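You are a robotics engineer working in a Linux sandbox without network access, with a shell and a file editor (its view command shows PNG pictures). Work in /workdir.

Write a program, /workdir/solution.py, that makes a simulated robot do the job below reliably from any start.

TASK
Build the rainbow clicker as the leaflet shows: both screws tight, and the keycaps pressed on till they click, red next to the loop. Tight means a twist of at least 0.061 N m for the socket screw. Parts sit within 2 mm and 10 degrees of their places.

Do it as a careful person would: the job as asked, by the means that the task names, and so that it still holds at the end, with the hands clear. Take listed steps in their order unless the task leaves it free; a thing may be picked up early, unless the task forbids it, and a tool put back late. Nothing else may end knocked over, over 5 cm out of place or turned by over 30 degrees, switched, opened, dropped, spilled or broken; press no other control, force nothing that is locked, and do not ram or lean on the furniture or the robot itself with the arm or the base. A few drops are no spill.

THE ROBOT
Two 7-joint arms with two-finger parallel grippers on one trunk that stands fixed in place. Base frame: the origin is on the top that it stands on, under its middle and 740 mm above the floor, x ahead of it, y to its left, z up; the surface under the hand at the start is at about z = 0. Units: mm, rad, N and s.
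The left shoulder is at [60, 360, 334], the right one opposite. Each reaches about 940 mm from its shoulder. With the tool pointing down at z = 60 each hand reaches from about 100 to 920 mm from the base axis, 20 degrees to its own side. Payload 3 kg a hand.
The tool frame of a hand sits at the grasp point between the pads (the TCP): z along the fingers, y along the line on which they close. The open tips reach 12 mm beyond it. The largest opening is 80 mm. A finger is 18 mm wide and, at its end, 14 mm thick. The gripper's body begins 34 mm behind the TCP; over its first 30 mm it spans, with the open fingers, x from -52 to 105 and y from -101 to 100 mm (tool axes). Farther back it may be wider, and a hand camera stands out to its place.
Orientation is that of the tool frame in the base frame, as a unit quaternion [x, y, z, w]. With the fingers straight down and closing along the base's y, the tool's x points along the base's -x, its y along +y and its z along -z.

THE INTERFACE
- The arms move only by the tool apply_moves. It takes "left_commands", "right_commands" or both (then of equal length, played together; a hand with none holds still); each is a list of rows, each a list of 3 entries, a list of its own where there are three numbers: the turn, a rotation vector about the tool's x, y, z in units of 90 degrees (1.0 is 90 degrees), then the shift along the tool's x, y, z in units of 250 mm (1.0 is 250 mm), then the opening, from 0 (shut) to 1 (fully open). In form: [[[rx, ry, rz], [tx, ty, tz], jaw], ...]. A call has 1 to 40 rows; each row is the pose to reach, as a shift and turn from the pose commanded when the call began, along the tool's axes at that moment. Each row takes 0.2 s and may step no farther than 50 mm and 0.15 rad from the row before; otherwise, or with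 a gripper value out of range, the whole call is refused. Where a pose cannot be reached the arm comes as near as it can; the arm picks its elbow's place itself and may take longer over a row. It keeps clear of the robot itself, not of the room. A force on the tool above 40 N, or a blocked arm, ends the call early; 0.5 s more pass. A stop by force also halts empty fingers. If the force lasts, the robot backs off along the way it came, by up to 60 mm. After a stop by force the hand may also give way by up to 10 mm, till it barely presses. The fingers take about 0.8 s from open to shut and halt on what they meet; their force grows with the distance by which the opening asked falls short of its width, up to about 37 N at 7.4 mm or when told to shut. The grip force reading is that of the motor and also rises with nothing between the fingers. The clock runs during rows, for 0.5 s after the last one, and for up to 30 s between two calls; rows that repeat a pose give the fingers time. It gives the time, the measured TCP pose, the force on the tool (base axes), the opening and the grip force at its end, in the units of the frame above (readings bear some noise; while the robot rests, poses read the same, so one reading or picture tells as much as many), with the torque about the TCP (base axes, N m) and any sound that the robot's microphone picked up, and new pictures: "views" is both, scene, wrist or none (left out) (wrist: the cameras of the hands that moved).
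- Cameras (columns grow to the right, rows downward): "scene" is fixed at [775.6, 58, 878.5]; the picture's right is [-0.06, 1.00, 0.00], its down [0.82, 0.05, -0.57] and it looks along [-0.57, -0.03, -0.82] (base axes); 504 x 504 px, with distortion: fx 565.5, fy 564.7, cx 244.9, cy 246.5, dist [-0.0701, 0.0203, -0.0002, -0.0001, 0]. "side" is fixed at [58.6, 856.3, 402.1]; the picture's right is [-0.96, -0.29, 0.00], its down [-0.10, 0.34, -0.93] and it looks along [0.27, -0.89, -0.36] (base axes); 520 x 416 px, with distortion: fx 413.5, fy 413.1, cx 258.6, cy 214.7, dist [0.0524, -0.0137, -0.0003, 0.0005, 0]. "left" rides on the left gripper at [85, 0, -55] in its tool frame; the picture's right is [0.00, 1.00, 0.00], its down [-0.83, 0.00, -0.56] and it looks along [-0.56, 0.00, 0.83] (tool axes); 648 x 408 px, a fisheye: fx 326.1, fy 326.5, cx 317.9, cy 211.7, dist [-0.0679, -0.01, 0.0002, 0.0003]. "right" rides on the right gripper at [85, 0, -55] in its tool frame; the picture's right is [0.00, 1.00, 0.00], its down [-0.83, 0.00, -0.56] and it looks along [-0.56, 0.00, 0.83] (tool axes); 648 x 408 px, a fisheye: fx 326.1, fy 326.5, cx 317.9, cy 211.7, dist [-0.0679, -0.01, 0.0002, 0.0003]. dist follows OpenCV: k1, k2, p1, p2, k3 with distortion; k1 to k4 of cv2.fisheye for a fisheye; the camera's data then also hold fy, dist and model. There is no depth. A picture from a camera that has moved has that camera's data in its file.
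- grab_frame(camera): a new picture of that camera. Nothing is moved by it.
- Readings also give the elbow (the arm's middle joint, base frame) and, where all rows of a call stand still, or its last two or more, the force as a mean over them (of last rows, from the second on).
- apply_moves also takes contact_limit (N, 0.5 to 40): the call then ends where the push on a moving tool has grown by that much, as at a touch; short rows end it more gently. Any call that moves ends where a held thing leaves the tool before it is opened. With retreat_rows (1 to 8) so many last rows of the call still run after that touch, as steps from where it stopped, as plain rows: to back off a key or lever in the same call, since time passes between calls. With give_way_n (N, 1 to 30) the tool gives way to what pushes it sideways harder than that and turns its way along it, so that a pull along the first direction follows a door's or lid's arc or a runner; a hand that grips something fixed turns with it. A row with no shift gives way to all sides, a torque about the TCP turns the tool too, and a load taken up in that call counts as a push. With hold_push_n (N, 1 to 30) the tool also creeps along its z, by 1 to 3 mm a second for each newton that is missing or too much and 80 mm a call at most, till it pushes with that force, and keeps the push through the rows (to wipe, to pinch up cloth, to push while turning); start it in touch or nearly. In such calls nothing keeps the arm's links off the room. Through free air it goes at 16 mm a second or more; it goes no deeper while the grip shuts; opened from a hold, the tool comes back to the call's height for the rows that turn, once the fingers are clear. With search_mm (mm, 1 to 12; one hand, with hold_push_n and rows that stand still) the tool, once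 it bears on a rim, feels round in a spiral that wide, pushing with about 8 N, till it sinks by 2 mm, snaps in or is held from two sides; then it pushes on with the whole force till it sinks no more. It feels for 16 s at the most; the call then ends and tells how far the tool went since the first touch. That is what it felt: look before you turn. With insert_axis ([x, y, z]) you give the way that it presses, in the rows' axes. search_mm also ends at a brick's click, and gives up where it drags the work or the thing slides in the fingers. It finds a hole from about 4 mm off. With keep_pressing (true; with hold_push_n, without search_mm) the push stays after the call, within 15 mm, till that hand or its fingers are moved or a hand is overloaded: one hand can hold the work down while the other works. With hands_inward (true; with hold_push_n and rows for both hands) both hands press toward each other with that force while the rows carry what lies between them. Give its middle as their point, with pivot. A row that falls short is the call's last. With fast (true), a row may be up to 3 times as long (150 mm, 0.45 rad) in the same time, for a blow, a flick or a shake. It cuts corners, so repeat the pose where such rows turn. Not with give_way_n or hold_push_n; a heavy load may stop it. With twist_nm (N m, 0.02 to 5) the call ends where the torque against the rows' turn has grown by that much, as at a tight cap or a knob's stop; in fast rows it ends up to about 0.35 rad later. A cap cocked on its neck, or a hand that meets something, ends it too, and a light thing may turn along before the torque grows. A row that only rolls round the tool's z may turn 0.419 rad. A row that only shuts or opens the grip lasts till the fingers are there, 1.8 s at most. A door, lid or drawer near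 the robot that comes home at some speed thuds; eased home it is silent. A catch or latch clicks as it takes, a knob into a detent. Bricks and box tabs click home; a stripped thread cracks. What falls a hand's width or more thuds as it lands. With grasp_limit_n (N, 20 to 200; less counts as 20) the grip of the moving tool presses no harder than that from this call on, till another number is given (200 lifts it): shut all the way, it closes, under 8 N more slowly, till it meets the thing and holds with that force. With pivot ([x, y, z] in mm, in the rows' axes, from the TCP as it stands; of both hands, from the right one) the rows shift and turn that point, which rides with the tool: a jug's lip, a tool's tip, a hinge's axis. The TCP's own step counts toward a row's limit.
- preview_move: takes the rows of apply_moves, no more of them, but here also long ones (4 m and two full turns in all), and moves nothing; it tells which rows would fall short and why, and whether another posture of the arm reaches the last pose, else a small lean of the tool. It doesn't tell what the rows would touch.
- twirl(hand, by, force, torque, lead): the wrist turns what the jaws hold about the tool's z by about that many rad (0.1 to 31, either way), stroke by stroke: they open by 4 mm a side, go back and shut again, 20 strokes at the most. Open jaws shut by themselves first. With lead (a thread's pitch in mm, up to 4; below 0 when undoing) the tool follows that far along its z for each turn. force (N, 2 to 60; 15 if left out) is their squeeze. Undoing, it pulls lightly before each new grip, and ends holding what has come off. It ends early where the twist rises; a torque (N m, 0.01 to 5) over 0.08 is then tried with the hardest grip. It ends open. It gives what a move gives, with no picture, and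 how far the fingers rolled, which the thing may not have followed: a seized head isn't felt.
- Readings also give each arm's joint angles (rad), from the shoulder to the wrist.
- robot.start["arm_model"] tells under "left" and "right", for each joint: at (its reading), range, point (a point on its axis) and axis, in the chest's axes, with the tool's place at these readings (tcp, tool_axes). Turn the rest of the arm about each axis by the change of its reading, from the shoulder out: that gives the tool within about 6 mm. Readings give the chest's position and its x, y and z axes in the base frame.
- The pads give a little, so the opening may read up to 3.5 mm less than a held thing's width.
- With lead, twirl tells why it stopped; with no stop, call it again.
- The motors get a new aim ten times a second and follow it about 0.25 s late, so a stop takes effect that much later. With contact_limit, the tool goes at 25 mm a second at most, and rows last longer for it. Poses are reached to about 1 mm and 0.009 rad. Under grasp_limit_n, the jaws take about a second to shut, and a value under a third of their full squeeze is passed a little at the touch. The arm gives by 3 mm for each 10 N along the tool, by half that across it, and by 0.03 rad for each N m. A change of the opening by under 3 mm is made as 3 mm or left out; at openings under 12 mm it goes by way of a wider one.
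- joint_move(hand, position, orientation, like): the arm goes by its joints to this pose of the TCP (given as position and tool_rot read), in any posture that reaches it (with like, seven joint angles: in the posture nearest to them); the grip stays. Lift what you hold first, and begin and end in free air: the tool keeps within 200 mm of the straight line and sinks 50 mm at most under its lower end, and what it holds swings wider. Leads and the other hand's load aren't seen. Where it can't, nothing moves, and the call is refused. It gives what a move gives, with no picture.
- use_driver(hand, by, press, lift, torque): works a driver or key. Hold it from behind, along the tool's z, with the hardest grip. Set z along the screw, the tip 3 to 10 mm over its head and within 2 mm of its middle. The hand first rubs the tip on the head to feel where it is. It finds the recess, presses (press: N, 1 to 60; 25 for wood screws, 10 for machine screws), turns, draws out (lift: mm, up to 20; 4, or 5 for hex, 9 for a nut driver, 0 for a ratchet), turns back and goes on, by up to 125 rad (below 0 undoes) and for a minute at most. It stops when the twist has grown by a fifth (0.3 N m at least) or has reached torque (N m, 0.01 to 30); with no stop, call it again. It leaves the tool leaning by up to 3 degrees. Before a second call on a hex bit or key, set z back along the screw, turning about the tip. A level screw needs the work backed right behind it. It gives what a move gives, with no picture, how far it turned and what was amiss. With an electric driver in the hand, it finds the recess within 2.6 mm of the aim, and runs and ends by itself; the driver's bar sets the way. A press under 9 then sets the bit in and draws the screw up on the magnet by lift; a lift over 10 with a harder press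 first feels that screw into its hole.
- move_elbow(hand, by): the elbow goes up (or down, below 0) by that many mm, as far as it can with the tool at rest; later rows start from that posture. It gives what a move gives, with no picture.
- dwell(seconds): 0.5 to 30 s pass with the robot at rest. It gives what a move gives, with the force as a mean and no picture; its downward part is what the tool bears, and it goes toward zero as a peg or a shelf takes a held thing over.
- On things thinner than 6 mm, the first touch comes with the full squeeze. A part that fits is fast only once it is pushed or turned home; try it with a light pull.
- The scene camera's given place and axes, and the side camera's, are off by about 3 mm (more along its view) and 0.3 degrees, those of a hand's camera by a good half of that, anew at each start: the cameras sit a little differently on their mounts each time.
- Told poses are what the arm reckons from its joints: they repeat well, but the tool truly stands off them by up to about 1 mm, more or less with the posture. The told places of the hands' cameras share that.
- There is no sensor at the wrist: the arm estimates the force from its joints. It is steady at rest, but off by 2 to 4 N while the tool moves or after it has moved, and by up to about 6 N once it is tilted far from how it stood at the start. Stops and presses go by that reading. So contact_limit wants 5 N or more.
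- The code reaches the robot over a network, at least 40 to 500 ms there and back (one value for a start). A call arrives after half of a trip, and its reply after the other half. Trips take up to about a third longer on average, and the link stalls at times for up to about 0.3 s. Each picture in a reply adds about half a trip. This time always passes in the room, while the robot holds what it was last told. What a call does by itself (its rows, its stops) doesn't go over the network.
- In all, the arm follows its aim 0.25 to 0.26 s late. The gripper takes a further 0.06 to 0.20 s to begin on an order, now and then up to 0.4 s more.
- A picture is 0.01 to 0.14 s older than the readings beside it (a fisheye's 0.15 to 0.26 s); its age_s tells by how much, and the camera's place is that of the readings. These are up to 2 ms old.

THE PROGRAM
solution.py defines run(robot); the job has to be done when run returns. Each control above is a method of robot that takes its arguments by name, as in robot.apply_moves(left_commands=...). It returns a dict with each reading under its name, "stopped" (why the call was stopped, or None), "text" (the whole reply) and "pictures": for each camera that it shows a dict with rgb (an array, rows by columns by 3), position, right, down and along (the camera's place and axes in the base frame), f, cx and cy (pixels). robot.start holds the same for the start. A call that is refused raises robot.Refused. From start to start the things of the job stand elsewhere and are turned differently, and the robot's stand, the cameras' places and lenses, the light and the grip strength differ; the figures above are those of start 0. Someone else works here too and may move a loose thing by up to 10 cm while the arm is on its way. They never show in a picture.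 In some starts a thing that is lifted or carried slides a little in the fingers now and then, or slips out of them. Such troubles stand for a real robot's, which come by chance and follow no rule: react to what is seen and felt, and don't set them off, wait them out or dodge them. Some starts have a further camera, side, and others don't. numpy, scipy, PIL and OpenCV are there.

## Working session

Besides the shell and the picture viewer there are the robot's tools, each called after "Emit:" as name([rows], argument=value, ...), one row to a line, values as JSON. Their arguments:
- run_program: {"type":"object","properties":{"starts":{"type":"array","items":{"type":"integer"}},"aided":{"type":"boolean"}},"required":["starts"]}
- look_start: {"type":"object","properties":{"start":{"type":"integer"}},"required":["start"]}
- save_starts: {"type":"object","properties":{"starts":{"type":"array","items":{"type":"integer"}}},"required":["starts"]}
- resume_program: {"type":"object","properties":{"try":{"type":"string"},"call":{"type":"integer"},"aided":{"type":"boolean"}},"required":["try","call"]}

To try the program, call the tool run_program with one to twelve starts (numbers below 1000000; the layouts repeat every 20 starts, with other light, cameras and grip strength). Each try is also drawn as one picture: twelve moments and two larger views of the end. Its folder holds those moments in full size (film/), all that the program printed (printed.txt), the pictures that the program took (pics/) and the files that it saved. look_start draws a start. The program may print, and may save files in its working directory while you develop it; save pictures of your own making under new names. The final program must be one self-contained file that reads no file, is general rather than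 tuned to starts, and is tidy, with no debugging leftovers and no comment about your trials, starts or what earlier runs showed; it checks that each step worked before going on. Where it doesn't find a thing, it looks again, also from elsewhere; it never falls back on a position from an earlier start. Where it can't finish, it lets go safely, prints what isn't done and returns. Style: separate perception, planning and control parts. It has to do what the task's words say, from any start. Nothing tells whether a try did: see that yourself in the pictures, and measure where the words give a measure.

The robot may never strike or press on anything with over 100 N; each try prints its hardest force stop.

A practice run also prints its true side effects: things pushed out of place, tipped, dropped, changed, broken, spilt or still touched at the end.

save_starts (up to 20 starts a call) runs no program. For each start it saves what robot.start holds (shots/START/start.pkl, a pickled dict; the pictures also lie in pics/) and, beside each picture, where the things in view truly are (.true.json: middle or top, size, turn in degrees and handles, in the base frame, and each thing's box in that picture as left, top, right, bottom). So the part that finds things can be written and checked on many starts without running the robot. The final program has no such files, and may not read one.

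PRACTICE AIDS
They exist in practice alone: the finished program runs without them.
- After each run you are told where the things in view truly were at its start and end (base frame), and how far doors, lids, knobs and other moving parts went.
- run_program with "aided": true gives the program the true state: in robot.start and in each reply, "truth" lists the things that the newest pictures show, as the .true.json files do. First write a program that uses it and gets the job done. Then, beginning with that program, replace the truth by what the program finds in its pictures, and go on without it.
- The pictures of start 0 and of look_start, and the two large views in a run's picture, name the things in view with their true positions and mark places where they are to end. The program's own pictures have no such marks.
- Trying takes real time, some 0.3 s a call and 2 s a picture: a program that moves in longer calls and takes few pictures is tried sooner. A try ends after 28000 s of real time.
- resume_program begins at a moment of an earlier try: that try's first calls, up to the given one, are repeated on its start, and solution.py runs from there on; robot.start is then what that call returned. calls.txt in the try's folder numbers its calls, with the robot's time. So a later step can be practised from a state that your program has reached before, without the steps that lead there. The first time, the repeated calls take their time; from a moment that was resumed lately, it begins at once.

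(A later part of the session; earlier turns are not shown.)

Emit:
run_program(starts=[401,402,405,409,411,414,415,417,420,424])

```text
start 401: the program ran to its end; ended at 1961 s after 1068 calls; force stops 0; side effects: none; picture: runs/071_start401/film.png
truly, at the start (base frame, mm): key switch middle [174.0, 74.0, 4.0], turned -131.0 degrees; key switch middle [125.0, 240.0, 4.0], turned -46.0 degrees; key switch middle [285.0, 281.0, 1.0], turned -85.0 degrees; key switch middle [405.0, -86.0, 12.0], turned -108.0 degrees; key switch middle [312.0, 118.0, 12.0], turned -81.0 degrees; key switch middle [240.0, 215.0, 12.0], turned 101.0 degrees; top plate middle [338.0, -17.0, 15.0], turned -93.0 degrees; keycap middle [302.0, -215.0, 9.0], turned -83.0 degrees; keycap middle [155.0, -286.0, 1.0], turned 3.0 degrees; keycap middle [305.0, -170.0, 9.0], turned -90.0 degrees; keycap middle [76.0, -53.0, 1.0], turned -117.0 degrees; keycap middle [300.0, -260.0, 9.0], turned -76.0 degrees; keycap middle [257.0, -236.0, 9.0], turned 173.0 degrees; socket screw middle [402.0, 126.0, 6.0], turned -102.0 degrees; socket screw middle [380.0, 95.0, 6.0], turned -68.0 degrees; clicker leaflet middle [581.0, 72.0, 127.0], turned -98.0 degrees
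truly, at the end (base frame, mm): key switch middle [247.0, -24.0, 23.0], turned 177.0 degrees; key switch middle [244.0, -76.0, 23.0], turned 87.0 degrees; key switch middle [246.0, -50.0, 23.0], turned -93.0 degrees; key switch middle [252.0, 54.0, 23.0], turned 177.0 degrees; key switch middle [251.0, 28.0, 23.0], turned -93.0 degrees; key switch middle [249.0, 2.0, 23.0], turned 177.0 degrees; top plate middle [248.0, -11.0, 23.0], turned -93.0 degrees; keycap middle [252.0, 54.0, 36.0], turned -95.0 degrees; keycap middle [251.0, 28.0, 36.0], turned 87.0 degrees; keycap middle [249.0, 2.0, 36.0], turned 177.0 degrees; keycap middle [247.0, -24.0, 36.0], turned -93.0 degrees; keycap middle [246.0, -50.0, 36.0], turned 177.0 degrees; keycap middle [244.0, -76.0, 36.0], turned 87.0 degrees; socket screw middle [243.0, -105.0, 23.0], turned -71.0 degrees; socket screw middle [254.0, 83.0, 23.0], turned -95.0 degrees; folded yellow t-shirt middle [431.0, -464.0, 34.0], turned -92.0 degrees
Trying again: found no way to bring the blue keycap to its place.
Trying again: found no way to lay the blue keycap down.
Trying again: found no way to lay the blue keycap down.
The clicker is built.

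start 402: the program ran to its end; ended at 1982 s after 1352 calls; force stops 0; side effects: none; picture: runs/071_start402/film.png
truly, at the start (base frame, mm): key switch middle [175.0, 190.0, 6.0], turned -114.0 degrees; key switch middle [304.0, 190.0, 6.0], turned 92.0 degrees; key switch middle [191.0, 51.0, 14.0], turned -11.0 degrees; key switch middle [388.0, 66.0, 14.0], turned -24.0 degrees; key switch middle [383.0, -74.0, 14.0], turned 68.0 degrees; key switch middle [49.0, 98.0, 6.0], turned 150.0 degrees; top plate middle [342.0, -128.0, 17.0], turned -85.0 degrees; keycap middle [362.0, -315.0, 11.0], turned -133.0 degrees; keycap middle [196.0, -377.0, 3.0], turned -39.0 degrees; keycap middle [346.0, -275.0, 11.0], turned -158.0 degrees; keycap middle [275.0, -289.0, 11.0], turned -103.0 degrees; keycap middle [356.0, -404.0, 9.0], turned 6.0 degrees; keycap middle [214.0, -314.0, 11.0], turned -115.0 degrees; socket screw middle [439.0, 76.0, 0.0], turned 56.0 degrees; socket screw middle [410.0, 27.0, 8.0], turned -146.0 degrees; hex screwdriver middle [406.0, -359.0, 57.0], turned -85.0 degrees
truly, at the end (base frame, mm): key switch middle [254.0, -199.0, 25.0], turned -176.0 degrees; key switch middle [248.0, -121.0, 25.0], turned 94.0 degrees; key switch middle [250.0, -147.0, 25.0], turned -86.0 degrees; key switch middle [244.0, -70.0, 25.0], turned -86.0 degrees; key switch middle [246.0, -96.0, 25.0], turned 4.0 degrees; key switch middle [252.0, -173.0, 25.0], turned 4.0 degrees; top plate middle [249.0, -134.0, 25.0], turned -86.0 degrees; keycap middle [244.0, -70.0, 38.0], turned -87.0 degrees; keycap middle [246.0, -96.0, 38.0], turned -85.0 degrees; keycap middle [248.0, -121.0, 38.0], turned -176.0 degrees; keycap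 middle [250.0, -147.0, 38.0], turned -86.0 degrees; keycap middle [252.0, -173.0, 38.0], turned 94.0 degrees; keycap middle [254.0, -199.0, 38.0], turned -175.0 degrees; socket screw middle [256.0, -228.0, 24.0], turned 16.0 degrees; socket screw middle [242.0, -40.0, 24.0], turned 159.0 degrees; hex screwdriver middle [401.0, -357.0, 57.0], turned -86.0 degrees
Trying again: the right arm was stopped: stopped in row 6 (right hand): the held thing left the tool; the commanded pose is now the measured one.
Trying again: the screwdriver has swung in the fingers.
Trying again: the screwdriver does not go in.
The clicker is built.

start 405: the program ran to its end; ended at 2168 s after 1312 calls; force stops 0; side effects: none; picture: runs/071_start405/film.png
truly, at the start (base frame, mm): key switch middle [278.0, 343.0, 2.0], turned 19.0 degrees; key switch middle [302.0, 404.0, 4.0], turned 63.0 degrees; key switch middle [101.0, 191.0, 4.0], turned -158.0 degrees; key switch middle [498.0, 228.0, 1.0], turned 136.0 degrees; key switch middle [417.0, 96.0, 12.0], turned 159.0 degrees; key switch middle [175.0, 202.0, 4.0], turned -62.0 degrees; top plate middle [362.0, 41.0, 15.0], turned -97.0 degrees; keycap middle [314.0, -155.0, 9.0], turned -87.0 degrees; keycap middle [226.0, -238.0, 1.0], turned -97.0 degrees; keycap middle [319.0, -110.0, 9.0], turned -94.0 degrees; keycap middle [283.0, -94.0, 9.0], turned 165.0 degrees; keycap middle [298.0, -243.0, 1.0], turned 131.0 degrees; keycap middle [174.0, -195.0, 6.0], turned -119.0 degrees; socket screw middle [401.0, 226.0, 6.0], turned -27.0 degrees; socket screw middle [418.0, 168.0, 6.0], turned -129.0 degrees; yellow t-shirt middle [511.0, 463.0, 28.0], its own corners (two of the hem, then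 the upper outer ends) [[510.0, 398.0, -4.0], [511.0, 446.0, -4.0], [614.0, 486.0, -4.0], [432.0, 418.0, -4.0]], the middle of its top edge [533.0, 540.0, -3.0], 19% lying open
truly, at the end (base frame, mm): key switch middle [272.0, 39.0, 23.0], turned -97.0 degrees; key switch middle [269.0, 14.0, 23.0], turned 83.0 degrees; key switch middle [278.0, 91.0, 23.0], turned 173.0 degrees; key switch middle [266.0, -12.0, 23.0], turned -7.0 degrees; key switch middle [281.0, 117.0, 23.0], turned 83.0 degrees; key switch middle [275.0, 65.0, 23.0], turned -97.0 degrees; top plate middle [274.0, 52.0, 23.0], turned -97.0 degrees; keycap middle [281.0, 117.0, 36.0], turned -97.0 degrees; keycap middle [278.0, 91.0, 36.0], turned -97.0 degrees; keycap middle [275.0, 65.0, 36.0], turned -7.0 degrees; keycap middle [272.0, 39.0, 36.0], turned 83.0 degrees; keycap middle [269.0, 14.0, 36.0], turned 83.0 degrees; keycap middle [266.0, -12.0, 36.0], turned 83.0 degrees; socket screw middle [285.0, 146.0, 23.0], turned -24.0 degrees; socket screw middle [263.0, -41.0, 23.0], turned 136.0 degrees; folded yellow t-shirt middle [426.0, -411.0, 34.0], turned -95.0 degrees
Trying again: the left arm was stopped: stopped in row 2 (left hand): the held thing left the tool; the commanded pose is now the measured one.
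Trying again: the screw does not turn.
Trying again: the key misses the screw.
Trying again: the key misses the screw.
Trying again: the key misses the screw.
The clicker is built.

start 409: the program ran to its end; ended at 1941 s after 1201 calls; force stops 0; side effects: none; picture: runs/071_start409/film.png
truly, at the start (base frame, mm): key switch middle [210.0, 134.0, 10.0], turned 1.0 degrees; key switch middle [148.0, 272.0, 2.0], turned -83.0 degrees; key switch middle [252.0, 196.0, 10.0], turned -45.0 degrees; key switch middle [454.0, 217.0, 2.0], turned 3.0 degrees; key switch middle [417.0, 48.0, 10.0], turned 102.0 degrees; key switch middle [219.0, 187.0, 10.0], turned 101.0 degrees; top plate middle [343.0, 21.0, 13.0], turned -91.0 degrees; keycap middle [316.0, -179.0, 7.0], turned -81.0 degrees; keycap middle [237.0, -266.0, -1.0], turned -54.0 degrees; keycap middle [316.0, -134.0, 7.0], turned -88.0 degrees; keycap middle [229.0, -137.0, 7.0], turned 156.0 degrees; keycap middle [306.0, -242.0, 7.0], turned -141.0 degrees; keycap middle [172.0, -152.0, -1.0], turned -25.0 degrees; socket screw middle [360.0, 211.0, 4.0], turned 105.0 degrees; socket screw middle [420.0, 171.0, 4.0], turned 136.0 degrees; hex screwdriver middle [385.0, -214.0, 53.0], turned -91.0 degrees
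truly, at the end (base frame, mm): key switch middle [255.0, 35.0, 21.0], turned -91.0 degrees; key switch middle [254.0, -43.0, 21.0], turned 179.0 degrees; key switch middle [255.0, 61.0, 21.0], turned -1.0 degrees; key switch middle [254.0, -17.0, 21.0], turned 89.0 degrees; key switch middle [256.0, 87.0, 21.0], turned 179.0 degrees; key switch middle [255.0, 9.0, 21.0], turned 179.0 degrees; top plate middle [255.0, 22.0, 21.0], turned -91.0 degrees; keycap middle [256.0, 87.0, 34.0], turned -90.0 degrees; keycap middle [255.0, 61.0, 34.0], turned -1.0 degrees; keycap middle [255.0, 35.0, 34.0], turned 178.0 degrees; keycap middle [255.0, 9.0, 34.0], turned 89.0 degrees; keycap middle [254.0, -17.0, 34.0], turned -91.0 degrees; keycap middle [254.0, -43.0, 34.0], turned -91.0 degrees; socket screw middle [256.0, 116.0, 20.0], turned -112.0 degrees; socket screw middle [254.0, -72.0, 20.0], turned -64.0 degrees; yellow t-shirt middle [448.0, 457.0, 26.0], its own corners (two of the hem, then the upper outer ends) [[453.0, 391.0, -6.0], [449.0, 440.0, -6.0], [548.0, 489.0, -6.0], [374.0, 404.0, -6.0]], the middle of its top edge [462.0, 535.0, -6.0], 19% lying open
Trying again: the left arm was stopped: stopped in row 4 (left hand): the held thing left the tool; the commanded pose is now the measured one.
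Trying again: the screwdriver has swung in the fingers.
Trying again: the screw does not turn.
Trying again: the right arm was stopped: stopped in row 8 (right hand): the held thing left the tool; the commanded pose is now the measured one.
Trying again: the right arm was stopped: stopped in row 22 (right hand): the held thing left the tool; the commanded pose is now the measured one.
The clicker is built.

start 411: the program ran to its end; ended at 2073 s after 1101 calls; force stops 0; side effects: none; picture: runs/071_start411/film.png
truly, at the start (base frame, mm): key switch middle [203.0, 77.0, 13.0], turned -90.0 degrees; key switch middle [200.0, 130.0, 13.0], turned -153.0 degrees; key switch middle [210.0, 253.0, 13.0], turned 37.0 degrees; key switch middle [465.0, 33.0, 5.0], turned -27.0 degrees; key switch middle [390.0, 64.0, 13.0], turned 36.0 degrees; key switch middle [269.0, 286.0, 5.0], turned -149.0 degrees; top plate middle [352.0, 6.0, 16.0], turned -84.0 degrees; keycap middle [348.0, -196.0, 10.0], turned -74.0 degrees; keycap middle [233.0, -293.0, 6.0], turned -158.0 degrees; keycap middle [363.0, -139.0, 10.0], turned -36.0 degrees; keycap middle [197.0, -128.0, 2.0], turned -4.0 degrees; keycap middle [375.0, -273.0, 7.0], turned 98.0 degrees; keycap middle [307.0, -259.0, 10.0], turned 157.0 degrees; socket screw middle [396.0, 234.0, 7.0], turned -107.0 degrees; socket screw middle [447.0, 163.0, -1.0], turned -66.0 degrees; hex screwdriver middle [421.0, -223.0, 56.0], turned -84.0 degrees
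truly, at the end (base frame, mm): key switch middle [259.0, 36.0, 24.0], turned -84.0 degrees; key switch middle [262.0, 10.0, 24.0], turned -84.0 degrees; key switch middle [267.0, -41.0, 24.0], turned 96.0 degrees; key switch middle [269.0, -67.0, 24.0], turned -84.0 degrees; key switch middle [256.0, 62.0, 24.0], turned 96.0 degrees; key switch middle [264.0, -16.0, 24.0], turned -84.0 degrees; top plate middle [262.0, -3.0, 24.0], turned -84.0 degrees; keycap middle [256.0, 62.0, 37.0], turned 6.0 degrees; keycap middle [259.0, 36.0, 37.0], turned 95.0 degrees; keycap middle [262.0, 10.0, 37.0], turned -85.0 degrees; keycap middle [264.0, -16.0, 37.0], turned -85.0 degrees; keycap middle [267.0, -41.0, 37.0], turned 6.0 degrees; keycap middle [269.0, -67.0, 37.0], turned 96.0 degrees; socket screw middle [253.0, 91.0, 24.0], turned -102.0 degrees; socket screw middle [273.0, -96.0, 24.0], turned -70.0 degrees; yellow t-shirt middle [404.0, 451.0, 29.0], its own corners (two of the hem, then the upper outer ends) [[418.0, 386.0, -3.0], [408.0, 434.0, -3.0], [500.0, 495.0, -3.0], [338.0, 389.0, -3.0]], the middle of its top edge [409.0, 530.0, -2.0], 19% lying open
Trying again: the switch is no longer where it was.
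Trying again: the right arm was stopped: stopped in row 6 (right hand): the held thing left the tool; the commanded pose is now the measured one.
Trying again: the right arm was stopped: stopped in row 2 (right hand): the held thing left the tool; the commanded pose is now the measured one.
Trying again: the fingers do not get down to the screw.
Trying again: the fingers do not get down to the screw.
Trying again: the fingers do not get down to the screw.
The clicker is built.

start 414: the program ran to its end; ended at 1893 s after 987 calls; force stops 1, the hardest at 40 N; side effects: none; picture: runs/071_start414/film.png
truly, at the start (base frame, mm): key switch middle [123.0, 144.0, 4.0], turned -127.0 degrees; key switch middle [181.0, 210.0, 12.0], turned 112.0 degrees; key switch middle [174.0, 260.0, 12.0], turned -117.0 degrees; key switch middle [382.0, 139.0, 12.0], turned 177.0 degrees; key switch middle [428.0, 190.0, 4.0], turned 170.0 degrees; key switch middle [160.0, 159.0, 4.0], turned -3.0 degrees; top plate middle [329.0, 32.0, 15.0], turned -87.0 degrees; keycap middle [314.0, -169.0, 9.0], turned -77.0 degrees; keycap middle [258.0, -246.0, 8.0], turned -32.0 degrees; keycap middle [312.0, -124.0, 9.0], turned -84.0 degrees; keycap middle [175.0, -124.0, 5.0], turned -161.0 degrees; keycap middle [316.0, -214.0, 9.0], turned -70.0 degrees; keycap middle [259.0, -172.0, 9.0], turned -98.0 degrees; socket screw middle [329.0, 206.0, 6.0], turned -61.0 degrees; socket screw middle [433.0, 130.0, -2.0], turned -178.0 degrees; hex screwdriver middle [385.0, -201.0, 55.0], turned -87.0 degrees
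truly, at the end (base frame, mm): key switch middle [241.0, 15.0, 23.0], turned -88.0 degrees; key switch middle [242.0, -11.0, 23.0], turned 92.0 degrees; key switch middle [242.0, -37.0, 23.0], turned 92.0 degrees; key switch middle [239.0, 41.0, 23.0], turned -88.0 degrees; key switch middle [239.0, 67.0, 23.0], turned 92.0 degrees; key switch middle [238.0, 93.0, 23.0], turned -88.0 degrees; top plate middle [240.0, 27.0, 23.0], turned -88.0 degrees; keycap middle [238.0, 93.0, 36.0], turned -88.0 degrees; keycap middle [239.0, 67.0, 36.0], turned 92.0 degrees; keycap middle [239.0, 41.0, 36.0], turned -178.0 degrees; keycap middle [241.0, 15.0, 36.0], turned -88.0 degrees; keycap middle [242.0, -11.0, 36.0], turned 2.0 degrees; keycap middle [242.0, -37.0, 36.0], turned -179.0 degrees; socket screw middle [237.0, 122.0, 23.0], turned -104.0 degrees; socket screw middle [243.0, -66.0, 23.0], turned -91.0 degrees; yellow t-shirt middle [406.0, 473.0, 28.0], its own corners (two of the hem, then the upper outer ends) [[416.0, 408.0, -4.0], [409.0, 456.0, -4.0], [504.0, 512.0, -4.0], [336.0, 415.0, -4.0]], the middle of its top edge [415.0, 552.0, -4.0], 19% lying open
Trying again: the right arm was stopped: stopped in row 3 (right hand): the held thing left the tool; the commanded pose is now the measured one.
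Trying again: the case is not where it was.
The clicker is built.

start 415: the program ran to its end; ended at 1771 s after 979 calls; force stops 0; side effects: none; picture: runs/071_start415/film.png
truly, at the start (base frame, mm): key switch middle [291.0, 308.0, 5.0], turned 35.0 degrees; key switch middle [222.0, 155.0, 13.0], turned -122.0 degrees; key switch middle [129.0, 213.0, 5.0], turned -174.0 degrees; key switch middle [319.0, 224.0, 13.0], turned 130.0 degrees; key switch middle [431.0, 43.0, 13.0], turned -82.0 degrees; key switch middle [233.0, 212.0, 13.0], turned -67.0 degrees; top plate middle [352.0, 1.0, 15.0], turned -91.0 degrees; keycap middle [325.0, -199.0, 10.0], turned -81.0 degrees; keycap middle [233.0, -242.0, 10.0], turned 176.0 degrees; keycap middle [325.0, -154.0, 10.0], turned -88.0 degrees; keycap middle [255.0, -128.0, 10.0], turned 179.0 degrees; keycap middle [383.0, -285.0, 2.0], turned 90.0 degrees; keycap middle [206.0, -202.0, 10.0], turned 71.0 degrees; socket screw middle [377.0, 190.0, 6.0], turned -64.0 degrees; socket screw middle [462.0, 136.0, -2.0], turned 63.0 degrees; hex screwdriver middle [394.0, -235.0, 56.0], turned -91.0 degrees
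truly, at the end (base frame, mm): key switch middle [262.0, -36.0, 24.0], turned 89.0 degrees; key switch middle [262.0, -11.0, 24.0], turned 179.0 degrees; key switch middle [262.0, -62.0, 24.0], turned 179.0 degrees; key switch middle [263.0, 68.0, 24.0], turned 179.0 degrees; key switch middle [262.0, 16.0, 24.0], turned -1.0 degrees; key switch middle [263.0, 42.0, 24.0], turned -1.0 degrees; top plate middle [262.0, 2.0, 23.0], turned -90.0 degrees; keycap middle [263.0, 68.0, 36.0], turned -91.0 degrees; keycap middle [263.0, 42.0, 36.0], turned 90.0 degrees; keycap middle [262.0, 16.0, 36.0], turned 0.0 degrees; keycap middle [262.0, -11.0, 36.0], turned -90.0 degrees; keycap middle [262.0, -36.0, 36.0], turned 180.0 degrees; keycap middle [262.0, -62.0, 36.0], turned -1.0 degrees; socket screw middle [263.0, 96.0, 23.0], turned -97.0 degrees; socket screw middle [261.0, -92.0, 23.0], turned 115.0 degrees; folded yellow t-shirt middle [464.0, -442.0, 34.0], turned -89.0 degrees
Trying again: the left arm was stopped: stopped in row 6 (left hand): the held thing left the tool; the commanded pose is now the measured one.
Trying again: the green keycap has slid in the fingers.
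The clicker is built.

start 417: the program ran to its end; ended at 1517 s after 992 calls; force stops 0; side effects: none; picture: runs/071_start417/film.png
truly, at the start (base frame, mm): key switch middle [170.0, 222.0, 6.0], turned 9.0 degrees; key switch middle [184.0, 317.0, 6.0], turned -25.0 degrees; key switch middle [284.0, 243.0, 14.0], turned -101.0 degrees; key switch middle [438.0, 154.0, 6.0], turned 37.0 degrees; key switch middle [419.0, 277.0, 14.0], turned 32.0 degrees; key switch middle [289.0, 354.0, 6.0], turned 92.0 degrees; top plate middle [341.0, 43.0, 16.0], turned -87.0 degrees; keycap middle [325.0, -158.0, 11.0], turned -77.0 degrees; keycap middle [139.0, -85.0, 3.0], turned 86.0 degrees; keycap middle [323.0, -113.0, 11.0], turned -84.0 degrees; keycap middle [155.0, -135.0, 3.0], turned -109.0 degrees; keycap middle [327.0, -203.0, 11.0], turned -70.0 degrees; keycap middle [270.0, -160.0, 11.0], turned -98.0 degrees; socket screw middle [413.0, 240.0, 8.0], turned -176.0 degrees; socket screw middle [346.0, 170.0, 8.0], turned -46.0 degrees; clicker leaflet middle [586.0, 110.0, 129.0], turned -84.0 degrees
truly, at the end (base frame, mm): key switch middle [251.0, 50.0, 25.0], turned 2.0 degrees; key switch middle [253.0, 24.0, 25.0], turned 2.0 degrees; key switch middle [249.0, 102.0, 25.0], turned -178.0 degrees; key switch middle [254.0, -2.0, 25.0], turned 92.0 degrees; key switch middle [250.0, 76.0, 25.0], turned 92.0 degrees; key switch middle [255.0, -28.0, 25.0], turned 92.0 degrees; top plate middle [252.0, 37.0, 25.0], turned -87.0 degrees; keycap middle [249.0, 102.0, 37.0], turned -88.0 degrees; keycap middle [250.0, 76.0, 37.0], turned -87.0 degrees; keycap middle [251.0, 50.0, 37.0], turned -178.0 degrees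; keycap middle [253.0, 24.0, 37.0], turned -178.0 degrees; keycap middle [254.0, -2.0, 37.0], turned -87.0 degrees; keycap middle [255.0, -28.0, 37.0], turned -177.0 degrees; socket screw middle [256.0, -57.0, 24.0], turned -127.0 degrees; yellow t-shirt middle [419.0, 484.0, 30.0], its own corners (two of the hem, then the upper outer ends) [[429.0, 419.0, -2.0], [422.0, 467.0, -2.0], [517.0, 523.0, -3.0], [349.0, 427.0, -3.0]], the middle of its top edge [429.0, 563.0, -2.0], 19% lying open; folded yellow t-shirt middle [477.0, -393.0, 35.0], turned -86.0 degrees
Trying again: the left arm was stopped: stopped in row 5 (left hand): the held thing left the tool; the commanded pose is now the measured one.
The clicker is built.

start 420: the program ran to its end; ended at 1512 s after 1036 calls; force stops 0; side effects: none; picture: runs/071_start420/film.png
truly, at the start (base frame, mm): key switch middle [167.0, 190.0, -2.0], turned 40.0 degrees; key switch middle [200.0, 234.0, 9.0], turned 102.0 degrees; key switch middle [284.0, 280.0, 9.0], turned -49.0 degrees; key switch middle [480.0, 0.0, 1.0], turned -30.0 degrees; key switch middle [438.0, 57.0, 9.0], turned -90.0 degrees; key switch middle [205.0, 395.0, 1.0], turned 9.0 degrees; top plate middle [362.0, 36.0, 11.0], turned -85.0 degrees; keycap middle [354.0, -165.0, 6.0], turned -75.0 degrees; keycap middle [164.0, -239.0, -2.0], turned 135.0 degrees; keycap middle [382.0, -122.0, 6.0], turned 134.0 degrees; keycap middle [310.0, -105.0, 6.0], turned 29.0 degrees; keycap middle [358.0, -210.0, 6.0], turned -68.0 degrees; keycap middle [224.0, -198.0, 3.0], turned -34.0 degrees; socket screw middle [378.0, 210.0, 3.0], turned -95.0 degrees; socket screw middle [403.0, 140.0, 3.0], turned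 -94.0 degrees; hex screwdriver middle [427.0, -194.0, 52.0], turned -85.0 degrees
truly, at the end (base frame, mm): key switch middle [278.0, -36.0, 20.0], turned 5.0 degrees; key switch middle [276.0, -10.0, 20.0], turned 95.0 degrees; key switch middle [267.0, 94.0, 20.0], turned 5.0 degrees; key switch middle [272.0, 42.0, 20.0], turned 95.0 degrees; key switch middle [270.0, 68.0, 20.0], turned -85.0 degrees; key switch middle [274.0, 16.0, 20.0], turned -85.0 degrees; top plate middle [273.0, 29.0, 20.0], turned -85.0 degrees; keycap middle [267.0, 94.0, 32.0], turned -85.0 degrees; keycap middle [270.0, 68.0, 32.0], turned -175.0 degrees; keycap middle [272.0, 42.0, 32.0], turned 95.0 degrees; keycap middle [274.0, 16.0, 32.0], turned 5.0 degrees; keycap middle [276.0, -10.0, 32.0], turned -175.0 degrees; keycap middle [278.0, -36.0, 32.0], turned 5.0 degrees; socket screw middle [280.0, -65.0, 19.0], turned -87.0 degrees; socket screw middle [265.0, 122.0, 19.0], turned -93.0 degrees; yellow t-shirt middle [422.0, 480.0, 25.0], its own corners (two of the hem, then the upper outer ends) [[434.0, 415.0, -7.0], [425.0, 463.0, -7.0], [518.0, 522.0, -8.0], [354.0, 420.0, -7.0]], the middle of its top edge [428.0, 559.0, -7.0], 19% lying open
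Trying again: the right arm was stopped: stopped in row 11 (right hand): the held thing left the tool; the commanded pose is now the measured one.
The clicker is built.

start 424: the program ran to its end; ended at 1689 s after 1062 calls; force stops 0; side effects: none; picture: runs/071_start424/film.png
truly, at the start (base frame, mm): key switch middle [240.0, 237.0, 3.0], turned 133.0 degrees; key switch middle [193.0, 62.0, 3.0], turned 33.0 degrees; key switch middle [349.0, 229.0, 3.0], turned -126.0 degrees; key switch middle [428.0, -57.0, 11.0], turned 13.0 degrees; key switch middle [455.0, 152.0, 11.0], turned -108.0 degrees; key switch middle [240.0, 312.0, 3.0], turned 173.0 degrees; top plate middle [350.0, -62.0, 14.0], turned -96.0 degrees; keycap middle [305.0, -258.0, 8.0], turned -86.0 degrees; keycap middle [93.0, -168.0, 0.0], turned -97.0 degrees; keycap middle [310.0, -213.0, 8.0], turned -93.0 degrees; keycap middle [255.0, -208.0, 8.0], turned -114.0 degrees; keycap middle [304.0, -336.0, 5.0], turned 168.0 degrees; keycap middle [211.0, -255.0, 8.0], turned 148.0 degrees; socket screw middle [422.0, 142.0, 5.0], turned -160.0 degrees; socket screw middle [436.0, 27.0, 5.0], turned -94.0 degrees; hex screwdriver middle [371.0, -300.0, 54.0], turned -96.0 degrees
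truly, at the end (base frame, mm): key switch middle [268.0, 11.0, 22.0], turned 174.0 degrees; key switch middle [263.0, -41.0, 22.0], turned 84.0 degrees; key switch middle [254.0, -118.0, 22.0], turned -96.0 degrees; key switch middle [265.0, -15.0, 22.0], turned 84.0 degrees; key switch middle [257.0, -92.0, 22.0], turned -96.0 degrees; key switch middle [260.0, -66.0, 22.0], turned 84.0 degrees; top plate middle [261.0, -54.0, 22.0], turned -96.0 degrees; keycap middle [268.0, 11.0, 35.0], turned -96.0 degrees; keycap middle [265.0, -15.0, 35.0], turned -96.0 degrees; keycap middle [263.0, -41.0, 35.0], turned 84.0 degrees; keycap middle [260.0, -66.0, 35.0], turned 173.0 degrees; keycap middle [257.0, -92.0, 35.0], turned 83.0 degrees; keycap middle [254.0, -118.0, 35.0], turned 174.0 degrees; socket screw middle [271.0, 40.0, 22.0], turned -140.0 degrees; socket screw middle [251.0, -147.0, 22.0], turned -73.0 degrees; folded yellow t-shirt middle [421.0, -513.0, 33.0], turned -95.0 degrees
Trying again: the screw does not turn.
Trying again: the yellow keycap has slid in the fingers.
The clicker is built.
```

```bash
cd /workdir && wc -l solution.py && (cmp solution.py /tmp/solution_071.py && echo same) ; ls -d runs/071_* ; ls runs/071_*/film | head -30; grep -nE "pickle|open\(|truth|imwrite|np\.save|np\.load" solution.py | head
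```

```text
3063 solution.py
same
runs/071_start401
runs/071_start402
runs/071_start405
runs/071_start409
runs/071_start411
runs/071_start414
runs/071_start415
runs/071_start417
runs/071_start420
runs/071_start424
runs/071_start401/film:
00_0s.png
01_50s.png
02_100s.png
03_192s.png
04_302s.png
05_464s.png
06_673s.png
07_830s.png
08_1024s.png
09_1332s.png
10_1645s.png
11_1961s.png

runs/071_start402/film:
00_0s.png
01_48s.png
02_98s.png
03_193s.png
04_299s.png
05_459s.png
06_667s.png
07_824s.png
08_1025s.png
09_1335s.png
10_1644s.png
11_1982s.png

runs/071_start405/film:
00_0s.png
```

```bash
cd /workdir && cat dev/mont.py; for d in runs/071_*; do echo $d; ls $d | head -12; done | head -40
```

```text
import sys,pickle,numpy as np
from PIL import Image
def load(f):
    if f.endswith('.pkl'): return Image.fromarray(pickle.load(open(f,'rb'))['pic']['rgb'])
    return Image.open(f).convert('RGB')
def mont(ims,cols,out,scale=1):
    w=max(i.size[0] for i in ims);h=max(i.size[1] for i in ims)
    W=Image.new('RGB',(w*cols,h*((len(ims)+cols-1)//cols)))
    for k,i in enumerate(ims): W.paste(i,(w*(k%cols),h*(k//cols)))
    if scale!=1: W=W.resize((int(W.size[0]*scale),int(W.size[1]*scale)),Image.BICUBIC)
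    W.save(out)
if __name__=='__main__':
    cols=int(sys.argv[1]);scale=float(sys.argv[2]);crop=sys.argv[3]
    ims=[load(f) for f in sys.argv[4:]]
    if crop=='r': ims=[i.rotate(180) for i in ims]
    elif crop!='-': ims=[i.crop(tuple(map(int,crop.split(',')))) for i in ims]
    mont(ims,cols,'/workdir/pics/a.png',scale)
runs/071_start401
calls.txt
film
film.png
pics
printed.txt
solution.py
runs/071_start402
calls.txt
film
film.png
pics
printed.txt
solution.py
runs/071_start405
calls.txt
film
film.png
pics
printed.txt
solution.py
runs/071_start409
calls.txt
film
film.png
pics
printed.txt
solution.py
runs/071_start411
calls.txt
film
film.png
pics
printed.txt
solution.py
runs/071_start414
calls.txt
film
film.png
pics
```

```bash
cd /workdir && python dev/mont.py 4 0.7 - runs/071_*/film/11_*.png && python -c "
from PIL import Image
print(Image.open('pics/a.png').size, Image.open('runs/071_start401/film.png').size)"; for d in runs/071_*; do echo "== $d"; tail -n 2 $d/printed.txt; done
```

```text
(1792, 840) (1280, 1000)
== runs/071_start401
Trying again: found no way to lay the blue keycap down.
The clicker is built.
== runs/071_start402
Trying again: the screwdriver does not go in.
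The clicker is built.
== runs/071_start405
Trying again: the key misses the screw.
The clicker is built.
== runs/071_start409
Trying again: the right arm was stopped: stopped in row 22 (right hand): the held thing left the tool; the commanded pose is now the measured one.
The clicker is built.
== runs/071_start411
Trying again: the fingers do not get down to the screw.
The clicker is built.
== runs/071_start414
Trying again: the case is not where it was.
The clicker is built.
== runs/071_start415
Trying again: the green keycap has slid in the fingers.
The clicker is built.
== runs/071_start417
Trying again: the left arm was stopped: stopped in row 5 (left hand): the held thing left the tool; the commanded pose is now the measured one.
The clicker is built.
== runs/071_start420
Trying again: the right arm was stopped: stopped in row 11 (right hand): the held thing left the tool; the commanded pose is now the measured one.
The clicker is built.
== runs/071_start424
Trying again: the yellow keycap has slid in the fingers.
The clicker is built.
```

View /workdir/pics/a.png

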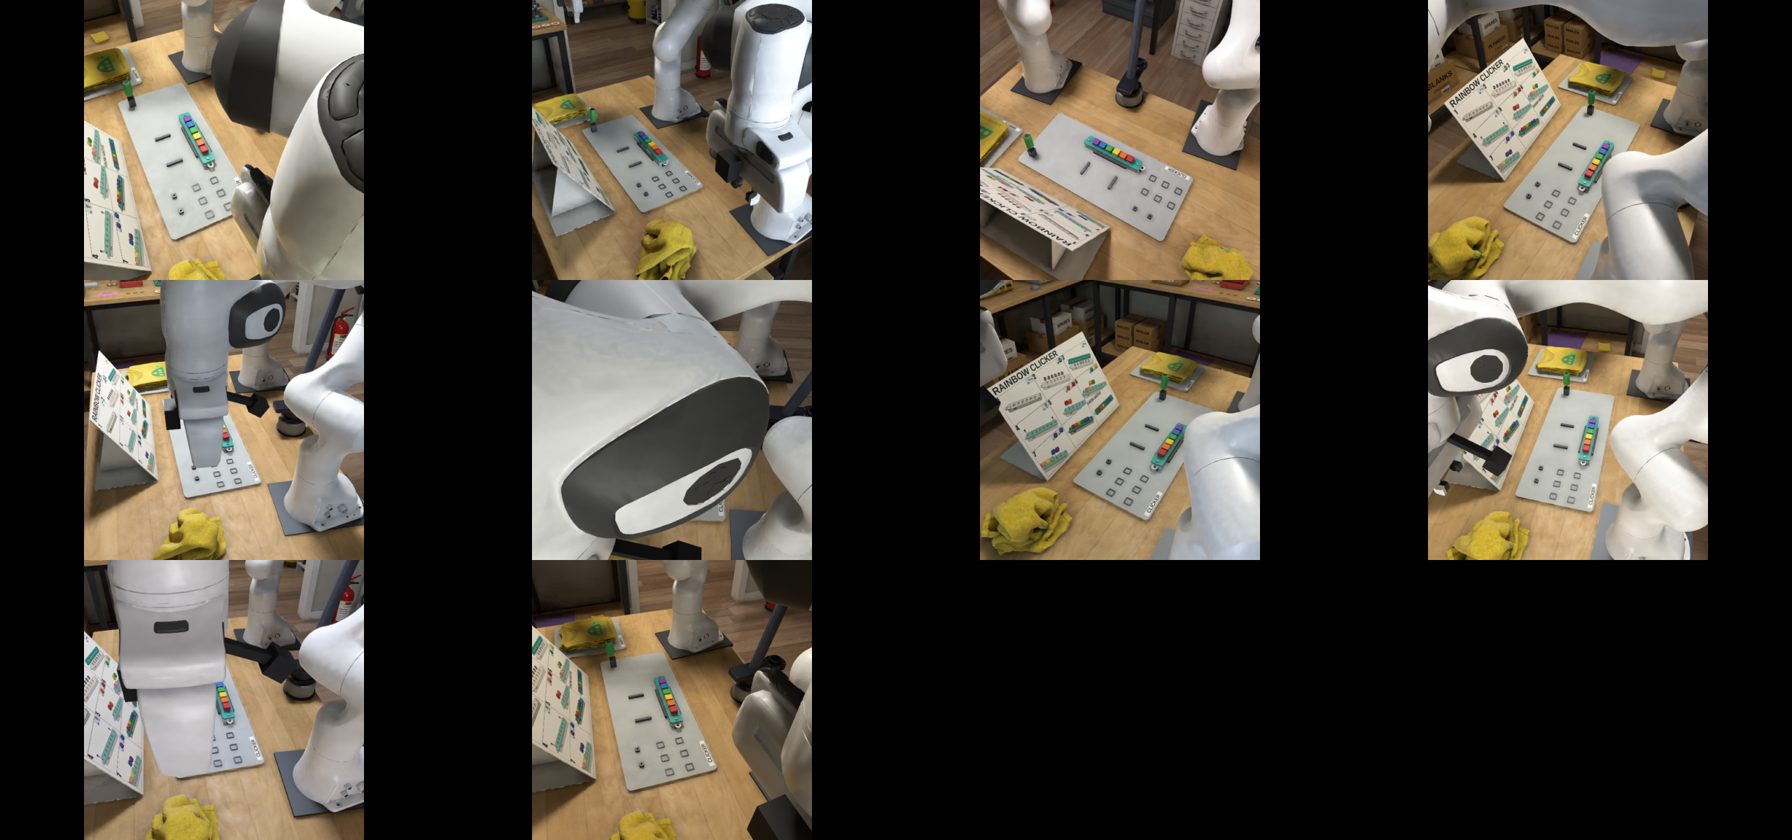

